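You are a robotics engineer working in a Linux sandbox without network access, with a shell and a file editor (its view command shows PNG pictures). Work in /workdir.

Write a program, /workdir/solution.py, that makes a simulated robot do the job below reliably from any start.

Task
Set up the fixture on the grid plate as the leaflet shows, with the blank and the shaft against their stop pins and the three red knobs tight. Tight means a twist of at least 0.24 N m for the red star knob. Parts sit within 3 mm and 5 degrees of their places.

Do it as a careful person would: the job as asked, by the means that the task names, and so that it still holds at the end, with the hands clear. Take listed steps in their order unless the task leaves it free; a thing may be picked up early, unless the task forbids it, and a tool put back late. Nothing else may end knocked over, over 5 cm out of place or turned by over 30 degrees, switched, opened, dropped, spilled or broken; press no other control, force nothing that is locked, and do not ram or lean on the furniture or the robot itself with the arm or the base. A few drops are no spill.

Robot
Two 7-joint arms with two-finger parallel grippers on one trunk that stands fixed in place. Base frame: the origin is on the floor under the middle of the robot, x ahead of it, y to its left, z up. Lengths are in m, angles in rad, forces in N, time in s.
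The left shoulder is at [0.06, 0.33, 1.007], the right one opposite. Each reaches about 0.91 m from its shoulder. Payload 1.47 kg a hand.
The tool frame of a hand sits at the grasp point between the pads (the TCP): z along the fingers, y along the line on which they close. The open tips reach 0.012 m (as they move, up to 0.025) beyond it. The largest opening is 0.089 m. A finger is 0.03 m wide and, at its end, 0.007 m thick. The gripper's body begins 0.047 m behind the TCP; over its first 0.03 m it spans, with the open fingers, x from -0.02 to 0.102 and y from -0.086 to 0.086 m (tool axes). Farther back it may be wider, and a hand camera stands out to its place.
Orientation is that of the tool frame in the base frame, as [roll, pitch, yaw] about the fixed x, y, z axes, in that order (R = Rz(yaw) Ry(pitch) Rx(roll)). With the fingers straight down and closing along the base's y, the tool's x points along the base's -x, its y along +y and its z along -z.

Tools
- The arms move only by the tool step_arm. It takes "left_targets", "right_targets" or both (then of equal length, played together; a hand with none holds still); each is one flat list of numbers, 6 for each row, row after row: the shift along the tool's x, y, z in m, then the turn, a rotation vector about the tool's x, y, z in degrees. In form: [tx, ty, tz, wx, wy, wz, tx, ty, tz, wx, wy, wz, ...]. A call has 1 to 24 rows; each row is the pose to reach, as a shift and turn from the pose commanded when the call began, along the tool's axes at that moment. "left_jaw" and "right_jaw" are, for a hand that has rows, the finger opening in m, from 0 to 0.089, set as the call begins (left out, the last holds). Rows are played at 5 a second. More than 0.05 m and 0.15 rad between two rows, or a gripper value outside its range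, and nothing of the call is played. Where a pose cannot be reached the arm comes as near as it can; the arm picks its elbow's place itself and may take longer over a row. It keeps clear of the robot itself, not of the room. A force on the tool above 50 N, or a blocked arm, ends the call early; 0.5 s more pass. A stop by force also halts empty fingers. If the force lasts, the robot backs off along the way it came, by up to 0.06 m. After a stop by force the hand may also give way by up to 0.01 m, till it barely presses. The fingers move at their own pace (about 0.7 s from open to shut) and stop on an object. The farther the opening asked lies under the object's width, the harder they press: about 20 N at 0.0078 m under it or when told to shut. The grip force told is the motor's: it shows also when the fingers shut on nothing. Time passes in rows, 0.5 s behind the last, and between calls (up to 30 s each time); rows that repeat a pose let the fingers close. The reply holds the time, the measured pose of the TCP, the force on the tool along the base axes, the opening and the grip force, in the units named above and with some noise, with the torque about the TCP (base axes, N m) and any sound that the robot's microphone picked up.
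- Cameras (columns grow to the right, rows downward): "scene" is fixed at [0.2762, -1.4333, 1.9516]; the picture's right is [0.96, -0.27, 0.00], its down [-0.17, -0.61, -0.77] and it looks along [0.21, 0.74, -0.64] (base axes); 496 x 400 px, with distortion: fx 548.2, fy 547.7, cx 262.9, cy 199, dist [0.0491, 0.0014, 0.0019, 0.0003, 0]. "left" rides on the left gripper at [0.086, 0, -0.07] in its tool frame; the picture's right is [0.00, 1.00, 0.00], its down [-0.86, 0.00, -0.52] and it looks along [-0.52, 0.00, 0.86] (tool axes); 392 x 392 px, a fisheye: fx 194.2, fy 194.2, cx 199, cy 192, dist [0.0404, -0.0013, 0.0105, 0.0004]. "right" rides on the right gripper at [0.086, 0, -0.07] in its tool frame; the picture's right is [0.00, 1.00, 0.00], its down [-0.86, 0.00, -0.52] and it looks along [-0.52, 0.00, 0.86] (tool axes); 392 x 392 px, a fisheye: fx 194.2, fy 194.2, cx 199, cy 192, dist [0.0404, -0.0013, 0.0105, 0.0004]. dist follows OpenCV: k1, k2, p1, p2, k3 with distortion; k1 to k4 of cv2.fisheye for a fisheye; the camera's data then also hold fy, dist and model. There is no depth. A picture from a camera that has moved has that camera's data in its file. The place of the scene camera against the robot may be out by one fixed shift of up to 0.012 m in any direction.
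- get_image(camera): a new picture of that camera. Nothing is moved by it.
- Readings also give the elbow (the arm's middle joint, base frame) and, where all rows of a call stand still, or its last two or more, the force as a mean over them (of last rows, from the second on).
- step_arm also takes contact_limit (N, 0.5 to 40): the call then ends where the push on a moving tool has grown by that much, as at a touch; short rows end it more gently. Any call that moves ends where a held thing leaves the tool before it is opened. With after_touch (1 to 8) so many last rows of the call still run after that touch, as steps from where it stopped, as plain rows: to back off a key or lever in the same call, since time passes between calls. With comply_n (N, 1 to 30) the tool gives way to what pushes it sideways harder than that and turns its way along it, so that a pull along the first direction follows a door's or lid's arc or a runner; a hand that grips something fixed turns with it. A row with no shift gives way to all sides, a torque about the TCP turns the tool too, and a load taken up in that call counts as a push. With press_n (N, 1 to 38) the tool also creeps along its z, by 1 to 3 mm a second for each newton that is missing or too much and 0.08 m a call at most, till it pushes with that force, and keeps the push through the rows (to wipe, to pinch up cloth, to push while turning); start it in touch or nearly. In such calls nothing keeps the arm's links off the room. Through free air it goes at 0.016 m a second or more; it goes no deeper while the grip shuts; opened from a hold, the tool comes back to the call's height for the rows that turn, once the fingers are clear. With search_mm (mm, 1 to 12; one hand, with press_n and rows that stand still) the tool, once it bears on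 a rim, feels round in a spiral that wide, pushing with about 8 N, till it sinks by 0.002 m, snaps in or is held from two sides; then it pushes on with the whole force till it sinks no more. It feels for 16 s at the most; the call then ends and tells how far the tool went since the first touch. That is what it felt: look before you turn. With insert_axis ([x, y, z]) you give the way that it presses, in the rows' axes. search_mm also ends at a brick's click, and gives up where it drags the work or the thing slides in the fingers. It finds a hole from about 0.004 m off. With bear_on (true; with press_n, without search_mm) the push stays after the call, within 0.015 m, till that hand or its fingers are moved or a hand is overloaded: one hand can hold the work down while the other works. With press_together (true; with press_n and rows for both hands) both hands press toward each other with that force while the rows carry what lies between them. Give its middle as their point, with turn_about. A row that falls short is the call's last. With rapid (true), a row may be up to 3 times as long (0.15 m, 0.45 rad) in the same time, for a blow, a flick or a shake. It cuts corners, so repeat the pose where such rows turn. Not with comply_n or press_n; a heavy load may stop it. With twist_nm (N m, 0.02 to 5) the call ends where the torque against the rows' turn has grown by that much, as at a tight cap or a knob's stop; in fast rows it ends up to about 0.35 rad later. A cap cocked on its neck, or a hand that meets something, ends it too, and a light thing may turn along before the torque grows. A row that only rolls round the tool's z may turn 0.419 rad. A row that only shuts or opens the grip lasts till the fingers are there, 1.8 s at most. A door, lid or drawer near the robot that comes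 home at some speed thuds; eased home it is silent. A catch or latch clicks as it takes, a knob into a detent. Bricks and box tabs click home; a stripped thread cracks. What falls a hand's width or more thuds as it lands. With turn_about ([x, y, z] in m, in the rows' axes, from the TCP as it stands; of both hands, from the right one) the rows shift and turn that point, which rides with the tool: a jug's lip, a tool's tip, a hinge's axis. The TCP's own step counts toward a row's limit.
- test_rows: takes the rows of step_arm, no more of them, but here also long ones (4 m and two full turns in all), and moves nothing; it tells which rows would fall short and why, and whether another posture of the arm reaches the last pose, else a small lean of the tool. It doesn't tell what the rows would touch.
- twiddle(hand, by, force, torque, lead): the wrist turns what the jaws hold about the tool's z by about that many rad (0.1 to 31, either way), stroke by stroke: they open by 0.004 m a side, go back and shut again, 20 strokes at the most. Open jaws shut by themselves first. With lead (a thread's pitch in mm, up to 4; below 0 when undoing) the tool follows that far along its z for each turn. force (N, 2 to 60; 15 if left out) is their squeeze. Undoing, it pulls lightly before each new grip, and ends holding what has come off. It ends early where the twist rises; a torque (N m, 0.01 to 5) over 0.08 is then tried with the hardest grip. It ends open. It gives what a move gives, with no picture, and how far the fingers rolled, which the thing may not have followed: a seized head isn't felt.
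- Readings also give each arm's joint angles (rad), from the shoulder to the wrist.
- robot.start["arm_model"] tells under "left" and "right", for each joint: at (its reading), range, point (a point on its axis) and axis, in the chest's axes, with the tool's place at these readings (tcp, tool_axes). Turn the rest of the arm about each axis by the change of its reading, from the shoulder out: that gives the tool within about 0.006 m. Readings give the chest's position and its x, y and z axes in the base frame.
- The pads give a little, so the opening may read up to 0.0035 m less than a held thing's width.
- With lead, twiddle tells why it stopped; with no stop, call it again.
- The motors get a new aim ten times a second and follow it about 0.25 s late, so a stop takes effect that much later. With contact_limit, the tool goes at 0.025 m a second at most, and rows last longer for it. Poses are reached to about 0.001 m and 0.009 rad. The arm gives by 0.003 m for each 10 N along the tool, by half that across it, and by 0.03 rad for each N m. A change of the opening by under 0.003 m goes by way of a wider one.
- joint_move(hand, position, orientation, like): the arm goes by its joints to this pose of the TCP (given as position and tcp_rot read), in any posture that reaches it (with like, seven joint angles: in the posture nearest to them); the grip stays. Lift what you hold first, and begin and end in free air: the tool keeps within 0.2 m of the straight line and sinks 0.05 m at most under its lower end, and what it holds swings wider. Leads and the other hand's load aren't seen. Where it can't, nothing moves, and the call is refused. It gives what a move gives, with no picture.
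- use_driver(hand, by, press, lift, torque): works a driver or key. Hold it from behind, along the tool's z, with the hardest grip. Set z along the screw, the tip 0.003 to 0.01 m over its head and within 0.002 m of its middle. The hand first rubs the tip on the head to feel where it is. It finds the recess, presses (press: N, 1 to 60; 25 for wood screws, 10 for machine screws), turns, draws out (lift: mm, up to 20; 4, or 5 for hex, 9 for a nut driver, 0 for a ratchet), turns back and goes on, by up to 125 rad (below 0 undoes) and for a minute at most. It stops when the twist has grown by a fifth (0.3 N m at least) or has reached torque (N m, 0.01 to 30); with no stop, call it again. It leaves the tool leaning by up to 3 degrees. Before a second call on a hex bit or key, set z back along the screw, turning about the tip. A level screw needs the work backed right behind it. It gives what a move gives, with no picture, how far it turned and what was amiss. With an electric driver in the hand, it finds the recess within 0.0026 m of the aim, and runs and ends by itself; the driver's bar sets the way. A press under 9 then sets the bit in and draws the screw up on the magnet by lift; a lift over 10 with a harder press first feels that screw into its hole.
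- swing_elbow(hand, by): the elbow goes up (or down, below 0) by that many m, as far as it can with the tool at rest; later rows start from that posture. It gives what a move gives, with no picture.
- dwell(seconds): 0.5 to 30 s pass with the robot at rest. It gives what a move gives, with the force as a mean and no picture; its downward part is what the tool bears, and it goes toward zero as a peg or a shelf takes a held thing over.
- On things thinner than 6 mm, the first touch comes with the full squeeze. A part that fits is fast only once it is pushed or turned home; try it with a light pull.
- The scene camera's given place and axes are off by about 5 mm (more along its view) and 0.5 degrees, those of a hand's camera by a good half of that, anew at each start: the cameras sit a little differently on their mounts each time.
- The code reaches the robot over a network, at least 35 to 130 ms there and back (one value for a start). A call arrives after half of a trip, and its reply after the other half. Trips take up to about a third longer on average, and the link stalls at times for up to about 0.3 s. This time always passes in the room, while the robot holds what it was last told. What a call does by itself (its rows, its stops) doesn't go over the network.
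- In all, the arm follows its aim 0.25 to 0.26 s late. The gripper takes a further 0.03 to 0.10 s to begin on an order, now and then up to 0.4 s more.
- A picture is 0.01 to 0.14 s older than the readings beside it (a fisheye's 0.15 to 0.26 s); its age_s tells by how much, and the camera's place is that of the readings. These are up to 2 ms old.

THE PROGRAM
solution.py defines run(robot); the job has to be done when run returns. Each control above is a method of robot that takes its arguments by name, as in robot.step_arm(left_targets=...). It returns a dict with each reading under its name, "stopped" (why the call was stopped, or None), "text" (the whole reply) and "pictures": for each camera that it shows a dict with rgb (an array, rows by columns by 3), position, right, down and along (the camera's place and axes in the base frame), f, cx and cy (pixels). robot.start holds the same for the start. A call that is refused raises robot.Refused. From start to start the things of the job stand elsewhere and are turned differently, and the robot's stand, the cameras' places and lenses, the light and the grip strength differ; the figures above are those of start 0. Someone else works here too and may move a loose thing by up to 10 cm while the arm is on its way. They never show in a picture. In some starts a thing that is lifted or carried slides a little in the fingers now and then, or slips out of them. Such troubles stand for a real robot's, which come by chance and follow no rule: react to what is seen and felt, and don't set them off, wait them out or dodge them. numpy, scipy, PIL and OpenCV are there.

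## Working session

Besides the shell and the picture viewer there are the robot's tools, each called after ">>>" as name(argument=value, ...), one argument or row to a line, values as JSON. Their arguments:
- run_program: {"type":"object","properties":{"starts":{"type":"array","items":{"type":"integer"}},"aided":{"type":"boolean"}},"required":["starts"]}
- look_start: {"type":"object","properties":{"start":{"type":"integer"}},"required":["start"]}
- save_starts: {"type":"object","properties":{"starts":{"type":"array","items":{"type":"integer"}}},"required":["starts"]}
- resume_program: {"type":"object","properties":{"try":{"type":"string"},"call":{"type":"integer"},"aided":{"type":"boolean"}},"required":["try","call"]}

Start 0 reads:
t: 0.0
left_position: [0.4399, 0.1437, 1.0377]
left_tcp_rot: [-3.142, 0.0, -3.141]
left_wrist_force: [0.0, 0.4, 1.0]
left_ft_torque: [0.03, 0.02, 0.03]
left_opening: 0.0889
left_grasp_force: 0.1
left_joint angles: [1.452, -0.312, -0.873, 2.032, -0.246, 1.323, -2.475]
left_elbow: [0.0922, 0.3898, 1.2958]
right_position: [0.4308, -0.1698, 1.068]
right_tcp_rot: [3.141, 0.002, -3.142]
right_wrist_force: [-0.4, 0.5, 0.4]
right_ft_torque: [-0.01, 0.01, -0.01]
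right_opening: 0.0886
right_grasp_force: 0.0
right_joint angles: [1.471, -0.436, -0.86, 2.005, -0.33, 1.438, -2.436]
right_elbow: [0.0934, -0.4252, 1.2882]
chest position: [0.0, 0.0001, 1.0069]
chest axes: [[1.0, 0.0, 0.0], [0.0, 1.0, 0.0], [0.0, 0.0, 1.0]]
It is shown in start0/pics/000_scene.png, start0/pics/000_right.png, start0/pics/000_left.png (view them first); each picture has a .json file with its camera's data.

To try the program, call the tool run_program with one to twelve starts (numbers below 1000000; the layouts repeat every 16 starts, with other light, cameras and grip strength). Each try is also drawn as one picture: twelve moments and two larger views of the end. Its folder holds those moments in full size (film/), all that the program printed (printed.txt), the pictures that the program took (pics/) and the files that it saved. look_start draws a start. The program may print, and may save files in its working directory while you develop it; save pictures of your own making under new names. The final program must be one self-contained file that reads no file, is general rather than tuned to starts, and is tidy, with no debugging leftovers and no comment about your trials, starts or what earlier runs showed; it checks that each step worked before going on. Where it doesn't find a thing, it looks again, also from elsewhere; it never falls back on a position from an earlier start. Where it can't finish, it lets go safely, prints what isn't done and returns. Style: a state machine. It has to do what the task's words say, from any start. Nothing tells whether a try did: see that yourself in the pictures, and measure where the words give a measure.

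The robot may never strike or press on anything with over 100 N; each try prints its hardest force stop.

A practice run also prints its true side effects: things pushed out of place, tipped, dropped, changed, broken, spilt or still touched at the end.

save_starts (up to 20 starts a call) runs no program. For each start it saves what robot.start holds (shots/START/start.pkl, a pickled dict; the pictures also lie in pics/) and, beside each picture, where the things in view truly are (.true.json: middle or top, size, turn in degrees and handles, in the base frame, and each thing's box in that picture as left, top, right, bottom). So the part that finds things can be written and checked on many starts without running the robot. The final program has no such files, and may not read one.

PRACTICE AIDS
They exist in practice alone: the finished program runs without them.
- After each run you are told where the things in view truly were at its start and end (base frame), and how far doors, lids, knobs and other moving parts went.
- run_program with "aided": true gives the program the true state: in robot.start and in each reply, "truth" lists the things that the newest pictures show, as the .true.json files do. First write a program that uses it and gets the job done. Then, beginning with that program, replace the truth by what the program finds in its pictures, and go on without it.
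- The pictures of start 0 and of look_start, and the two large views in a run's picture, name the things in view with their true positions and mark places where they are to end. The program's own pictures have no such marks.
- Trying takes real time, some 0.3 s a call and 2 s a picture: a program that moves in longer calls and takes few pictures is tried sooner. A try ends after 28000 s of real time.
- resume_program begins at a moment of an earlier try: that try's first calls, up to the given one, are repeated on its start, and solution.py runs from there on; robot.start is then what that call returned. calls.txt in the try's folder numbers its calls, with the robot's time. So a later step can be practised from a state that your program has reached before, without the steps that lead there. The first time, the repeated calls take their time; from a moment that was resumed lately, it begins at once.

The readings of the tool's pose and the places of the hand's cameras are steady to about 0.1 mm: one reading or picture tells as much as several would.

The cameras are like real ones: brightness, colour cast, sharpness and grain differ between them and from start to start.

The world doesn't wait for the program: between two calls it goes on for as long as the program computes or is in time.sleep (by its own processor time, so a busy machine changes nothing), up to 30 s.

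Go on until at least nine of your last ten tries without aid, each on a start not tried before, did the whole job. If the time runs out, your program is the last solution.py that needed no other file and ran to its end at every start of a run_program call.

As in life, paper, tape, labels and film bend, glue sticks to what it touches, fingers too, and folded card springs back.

```bash
cd /workdir; ls -laR . | head -50; cat start0/pics/*.json; nproc; free -g; python3 -c "import cv2,scipy,numpy;print(cv2.__version__,scipy.__version__,numpy.__version__)"; pip list 2>/dev/null
```

```text
.:
total 16
drwxr-xr-x  4 agent agent 4096 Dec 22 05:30 .
drwxr-xr-x 22 root  root  4096 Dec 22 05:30 ..
drwxr-xr-x  2 agent agent 4096 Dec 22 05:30 pics
drwxr-xr-x  3 agent agent 4096 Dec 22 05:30 start0

./pics:
total 8
drwxr-xr-x 2 agent agent 4096 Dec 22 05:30 .
drwxr-xr-x 4 agent agent 4096 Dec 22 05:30 ..

./start0:
total 12
drwxr-xr-x 3 agent agent 4096 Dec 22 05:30 .
drwxr-xr-x 4 agent agent 4096 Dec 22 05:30 ..
drwxr-xr-x 2 agent agent 4096 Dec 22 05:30 pics

./start0/pics:
total 684
drwxr-xr-x 2 agent agent   4096 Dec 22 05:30 .
drwxr-xr-x 3 agent agent   4096 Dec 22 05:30 ..
-rw-r--r-- 1 agent agent    272 Jan  1  1970 000_left.json
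-rw-r--r-- 1 agent agent 205802 Jan  1  1970 000_left.png
-rw-r--r-- 1 agent agent    273 Jan  1  1970 000_right.json
-rw-r--r-- 1 agent agent 201214 Jan  1  1970 000_right.png
-rw-r--r-- 1 agent agent    276 Jan  1  1970 000_scene.json
-rw-r--r-- 1 agent agent 263282 Jan  1  1970 000_scene.png
{"position": [0.3539, 0.143, 1.1077], "right": [-0.0001, 1.0, -0.0004], "down": [0.8558, 0.0003, 0.5173], "along": [0.5173, -0.0003, -0.8558], "f": 194.2, "cx": 199.0, "cy": 192.0, "fy": 194.2, "dist": [0.0404, -0.0013, 0.0105, 0.0004], "model": "fisheye", "age_s": 0.196}{"position": [0.344, -0.1699, 1.1375], "right": [0.0005, 1.0, -0.0007], "down": [0.8551, -0.0001, 0.5184], "along": [0.5184, -0.0009, -0.8551], "f": 194.2, "cx": 199.0, "cy": 192.0, "fy": 194.2, "dist": [0.0404, -0.0013, 0.0105, 0.0004], "model": "fisheye", "age_s": 0.205}{"position": [0.2762, -1.4333, 1.9516], "right": [0.9621, -0.2728, 0.0], "down": [-0.1735, -0.6117, -0.7718], "along": [0.2106, 0.7425, -0.6359], "f": 548.2, "cx": 262.9, "cy": 199.0, "fy": 547.7, "dist": [0.0491, 0.0014, 0.0019, 0.0003, 0], "model": "radial", "age_s": 0.053}2
               total        used        free      shared  buff/cache   available
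Mem:               3           0           3           0           0           3
Swap:              0           0           0
4.12.0 1.16.1 2.3.5
```

View /workdir/start0/pics/000_scene.png

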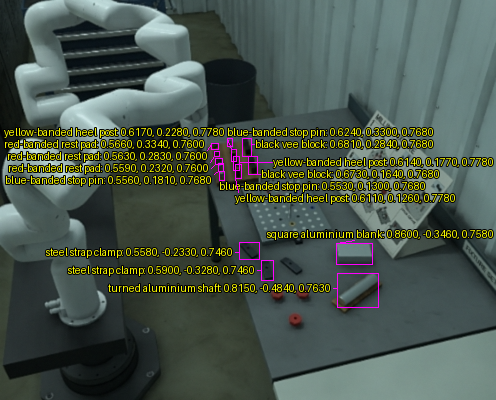

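View /workdir/start0/pics/000_right.png

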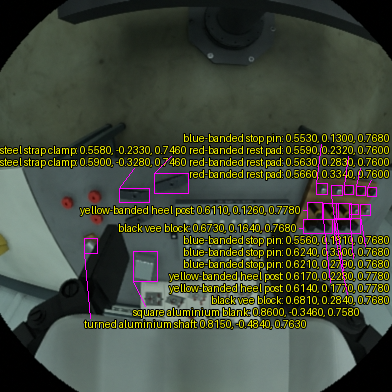

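View /workdir/start0/pics/000_left.png

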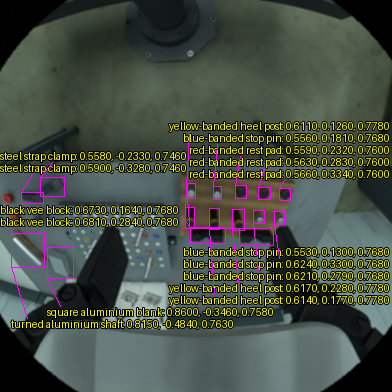

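>>> save_starts(
  starts=[0,1,2,3,4,5,6,7,8,9,10,11,12,13,14,15],
)

```text
shots/0: start.pkl, pics/000_scene.true.json, pics/000_right.true.json, pics/000_left.true.json
shots/1: start.pkl, pics/000_scene.true.json, pics/000_right.true.json, pics/000_left.true.json
shots/2: start.pkl, pics/000_scene.true.json, pics/000_right.true.json, pics/000_left.true.json
shots/3: start.pkl, pics/000_scene.true.json, pics/000_right.true.json, pics/000_left.true.json
shots/4: start.pkl, pics/000_scene.true.json, pics/000_right.true.json, pics/000_left.true.json
shots/5: start.pkl, pics/000_scene.true.json, pics/000_right.true.json, pics/000_left.true.json
shots/6: start.pkl, pics/000_scene.true.json, pics/000_right.true.json, pics/000_left.true.json
shots/7: start.pkl, pics/000_scene.true.json, pics/000_right.true.json, pics/000_left.true.json
shots/8: start.pkl, pics/000_scene.true.json, pics/000_right.true.json, pics/000_left.true.json
shots/9: start.pkl, pics/000_scene.true.json, pics/000_right.true.json, pics/000_left.true.json
shots/10: start.pkl, pics/000_scene.true.json, pics/000_right.true.json, pics/000_left.true.json
shots/11: start.pkl, pics/000_scene.true.json, pics/000_right.true.json, pics/000_left.true.json
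shots/12: start.pkl, pics/000_scene.true.json, pics/000_right.true.json, pics/000_left.true.json
shots/13: start.pkl, pics/000_scene.true.json, pics/000_right.true.json, pics/000_left.true.json
shots/14: start.pkl, pics/000_scene.true.json, pics/000_right.true.json, pics/000_left.true.json
shots/15: start.pkl, pics/000_scene.true.json, pics/000_right.true.json, pics/000_left.true.json
```

```bash
cd /workdir; ls -R shots/0; cat shots/0/pics/000_scene.true.json; echo; python3 -c "
import pickle,pprint
d=pickle.load(open('shots/0/start.pkl','rb'))
for k,v in d.items():
    if k=='pictures':
        for c,p in v.items(): print(c,{a:(b if a!='rgb' else b.shape) for a,b in p.items()})
    else: print(k,':',v)
"
```

```text
shots/0:
pics
start.pkl

shots/0/pics:
000_left.json
000_left.png
000_left.true.json
000_right.json
000_right.png
000_right.true.json
000_scene.json
000_scene.png
000_scene.true.json
{"time_s": 0.0, "things": [{"name": "red-banded rest pad", "centre": [0.566, 0.334, 0.76], "size": [0.024, 0.024, 0.024], "yaw": -94.0, "tilt": 0, "foot_top_z": [0.748, 0.772], "box": [211, 143, 218, 149]}, {"name": "red-banded rest pad", "centre": [0.563, 0.283, 0.76], "size": [0.024, 0.024, 0.024], "yaw": -94.0, "tilt": 0, "foot_top_z": [0.748, 0.772], "box": [214, 151, 219, 156]}, {"name": "red-banded rest pad", "centre": [0.559, 0.232, 0.76], "size": [0.024, 0.024, 0.024], "yaw": -94.0, "tilt": 0, "foot_top_z": [0.748, 0.772], "box": [215, 158, 222, 164]}, {"name": "blue-banded stop pin", "centre": [0.556, 0.181, 0.768], "size": [0.016, 0.016, 0.04], "yaw": -94.0, "tilt": 0, "foot_top_z": [0.748, 0.788], "box": [218, 163, 223, 171]}, {"name": "blue-banded stop pin", "centre": [0.553, 0.13, 0.768], "size": [0.016, 0.016, 0.04], "yaw": -94.0, "tilt": 0, "foot_top_z": [0.748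, 0.788], "box": [219, 171, 224, 180]}, {"name": "blue-banded stop pin", "centre": [0.624, 0.33, 0.768], "size": [0.016, 0.016, 0.04], "yaw": -94.0, "tilt": 0, "foot_top_z": [0.748, 0.788], "box": [227, 138, 232, 146]}, {"name": "blue-banded stop pin", "centre": [0.621, 0.279, 0.768], "size": [0.016, 0.016, 0.04], "yaw": -94.0, "tilt": 0, "foot_top_z": [0.748, 0.788]}, {"name": "yellow-banded heel post", "centre": [0.617, 0.228, 0.778], "size": [0.018, 0.018, 0.06], "yaw": -94.0, "tilt": 0, "foot_top_z": [0.748, 0.808], "box": [231, 149, 236, 161]}, {"name": "yellow-banded heel post", "centre": [0.614, 0.177, 0.778], "size": [0.018, 0.018, 0.06], "yaw": -94.0, "tilt": 0, "foot_top_z": [0.748, 0.808], "box": [233, 156, 239, 170]}, {"name": "yellow-banded heel post", "centre": [0.611, 0.126, 0.778], "size": [0.018, 0.018, 0.06], "yaw": -94.0, "tilt": 0, "foot_top_z": [0.748, 0.808], "box": [235, 164, 241, 178]}, {"name": "black vee block", "centre": [0.681, 0.284, 0.768], "size": [0.076, 0.02, 0.04], "yaw": -94.0, "tilt": 0, "foot_top_z": [0.748, 0.788], "box": [242, 138, 251, 156]}, {"name": "black vee block", "centre": [0.673, 0.164, 0.768], "size": [0.076, 0.02, 0.04], "yaw": -94.0, "tilt": 0, "foot_top_z": [0.748, 0.788], "box": [248, 156, 257, 174]}, {"name": "square aluminium blank", "centre": [0.86, -0.346, 0.758], "size": [0.056, 0.1, 0.036], "yaw": -105.0, "tilt": 0, "foot_top_z": [0.74, 0.776], "box": [336, 243, 372, 264]}, {"name": "turned aluminium shaft", "centre": [0.815, -0.484, 0.763], "size": [0.03, 0.14, 0.03], "yaw": -65.0, "tilt": 0, "foot_top_z": [0.748, 0.778], "box": [337, 273, 378, 307]}, {"name": "steel strap clamp", "centre": [0.59, -0.328, 0.746], "size": [0.076, 0.024, 0.012], "yaw": -96.0, "tilt": 0, "foot_top_z": [0.74, 0.752], "box": [261, 260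, 273, 280]}, {"name": "steel strap clamp", "centre": [0.558, -0.233, 0.746], "size": [0.076, 0.024, 0.012], "yaw": -72.0, "tilt": 0, "foot_top_z": [0.74, 0.752], "box": [239, 242, 259, 259]}]}
stopped : None
text : t: 0.0
left_position: [0.4399, 0.1437, 1.0377]
left_tcp_rot: [-3.142, 0.0, -3.141]
left_wrist_force: [0.0, 0.4, 1.0]
left_ft_torque: [0.03, 0.02, 0.03]
left_opening: 0.0889
left_grasp_force: 0.1
left_joint angles: [1.452, -0.312, -0.873, 2.032, -0.246, 1.323, -2.475]
left_elbow: [0.0922, 0.3898, 1.2958]
right_position: [0.4308, -0.1698, 1.068]
right_tcp_rot: [3.141, 0.002, -3.142]
right_wrist_force: [-0.4, 0.5, 0.4]
right_ft_torque: [-0.01, 0.01, -0.01]
right_opening: 0.0886
right_grasp_force: 0.0
right_joint angles: [1.471, -0.436, -0.86, 2.005, -0.33, 1.438, -2.436]
right_elbow: [0.0934, -0.4252, 1.2882]
chest position: [0.0, 0.0001, 1.0069]
chest axes: [[1.0, 0.0, 0.0], [0.0, 1.0, 0.0], [0.0, 0.0, 1.0]]
t : 0.0
left_position : [0.4399, 0.1437, 1.0377]
left_tcp_rot : [-3.142, 0.0, -3.141]
left_wrist_force : [0.0, 0.4, 1.0]
left_ft_torque : [0.03, 0.02, 0.03]
left_opening : 0.0889
left_grasp_force : 0.1
left_joint angles : [1.452, -0.312, -0.873, 2.032, -0.246, 1.323, -2.475]
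left_elbow : [0.0922, 0.3898, 1.2958]
right_position : [0.4308, -0.1698, 1.068]
right_tcp_rot : [3.141, 0.002, -3.142]
right_wrist_force : [-0.4, 0.5, 0.4]
right_ft_torque : [-0.01, 0.01, -0.01]
right_opening : 0.0886
right_grasp_force : 0.0
right_joint angles : [1.471, -0.436, -0.86, 2.005, -0.33, 1.438, -2.436]
right_elbow : [0.0934, -0.4252, 1.2882]
chest position : [0.0, 0.0001, 1.0069]
chest axes : [[1.0, 0.0, 0.0], [0.0, 1.0, 0.0], [0.0, 0.0, 1.0]]
scene {'position': array([ 0.2762, -1.4333,  1.9516]), 'right': array([ 0.9621, -0.2728,  0.    ]), 'down': array([-0.1735, -0.6117, -0.7718]), 'along': array([ 0.2106,  0.7425, -0.6359]), 'f': 548.2, 'cx': 262.9, 'cy': 199.0, 'fy': 547.7, 'dist': array([0.0491, 0.0014, 0.0019, 0.0003, 0.    ]), 'model': 'radial', 'age_s': 0.053, 'rgb': (400, 496, 3)}
right {'position': array([ 0.344 , -0.1699,  1.1375]), 'right': array([ 5.e-04,  1.e+00, -7.e-04]), 'down': array([ 8.551e-01, -1.000e-04,  5.184e-01]), 'along': array([ 0.5184, -0.0009, -0.8551]), 'f': 194.2, 'cx': 199.0, 'cy': 192.0, 'fy': 194.2, 'dist': array([ 0.0404, -0.0013,  0.0105,  0.0004]), 'model': 'fisheye', 'age_s': 0.205, 'rgb': (392, 392, 3)}
left {'position': array([0.3539, 0.143 , 1.1077]), 'right': array([-1.e-04,  1.e+00, -4.e-04]), 'down': array([8.558e-01, 3.000e-04, 5.173e-01]), 'along': array([ 5.173e-01, -3.000e-04, -8.558e-01]), 'f': 194.2, 'cx': 199.0, 'cy': 192.0, 'fy': 194.2, 'dist': array([ 0.0404, -0.0013,  0.0105,  0.0004]), 'model': 'fisheye', 'age_s': 0.196, 'rgb': (392, 392, 3)}
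arm_model : {'left': {'at': [1.45264, -0.31241, -0.87266, 2.03174, -0.24539, 1.32226, -2.4754], 'range': [[-3.05433, 3.05433], [-2.02458, 2.05949], [-3.05433, 3.05433], [-0.05236, 3.15905], [-3.05433, 3.05433], [-1.65806, 3.10669], [-3.05433, 3.05433]], 'point': [[0.06, 0.33, 0.0], [0.06, 0.33, 0.0], [0.0494, 0.4194, 0.2788], [0.0931, 0.3923, 0.2892], [0.3803, 0.1905, 0.2777], [0.3803, 0.1905, 0.2777], [0.44, 0.1436, 0.1807]], 'axis': [[0.0, 0.0, -1.0], [0.993, 0.1179, 0.0], [0.0362, -0.3053, -0.9516], [0.5524, 0.7996, -0.2355], [-0.762, 0.5989, 0.2463], [0.6179, 0.7862, 0.0], [0.0002, -0.0002, 1.0]], 'slides': [False, False, False, False, False, False, False], 'tcp': [0.44, 0.1436, 0.0309], 'tool_axes': [[-1.0, -0.0001, 0.0002], [-0.0001, 1.0, 0.0002], [-0.0002, 0.0002, -1.0]]}, 'right': {'at': [1.47096, -0.43633, -0.85975, 2.00573, -0.32969, 1.4378, -2.43578], 'range': [[-3.05433, 3.05433], [-2.02458, 2.05949], [-3.05433, 3.05433], [-0.05236, 3.15905], [-3.05433, 3.05433], [-1.65806, 3.10669], [-3.05433, 3.05433]], 'point': [[0.06, -0.33, 0.0], [0.06, -0.33, 0.0], [0.0477, -0.4532, 0.2656], [0.0903, -0.4263, 0.28], [0.3725, -0.219, 0.3076], [0.3725, -0.219, 0.3076], [0.4305, -0.1698, 0.2107]], 'axis': [[0.0, 0.0, 1.0], [-0.995, 0.0996, 0.0], [-0.0421, -0.4205, 0.9063], [-0.581, 0.7483, 0.3202], [0.7549, 0.6425, -0.1317], [-0.6482, 0.7615, -0.0009], [0.0012, -0.0001, -1.0]], 'slides': [False, False, False, False, False, False, False], 'tcp': [0.4306, -0.1698, 0.0609], 'tool_axes': [[-1.0, 0.0006, -0.0012], [0.0006, 1.0, -0.0001], [0.0012, -0.0001, -1.0]]}}
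```

```bash
cd /workdir; mkdir -p v; cat > tools.py <<'EOF'
import pickle, numpy as np, cv2, json
from PIL import Image
def load(s): return pickle.load(open(f'/workdir/shots/{s}/start.pkl','rb'))
def up(a,k): return cv2.resize(a,None,fx=k,fy=k,interpolation=cv2.INTER_CUBIC)
def save(n,a): Image.fromarray(np.ascontiguousarray(a)).save('/workdir/v/'+n+'.png')
EOF
python3 -c "
from tools import *
d=load(0)
save('a',up(d['pictures']['scene']['rgb'],3))
save('b',np.hstack([up(d['pictures'][c]['rgb'],2.5) for c in ('right','left')]))
rows=[]
for r in range(4):
    rows.append(np.hstack([load(r*4+c)['pictures']['scene']['rgb'] for c in range(4)]))
save('c',np.vstack(rows))
"
```

```text
(no output)
```

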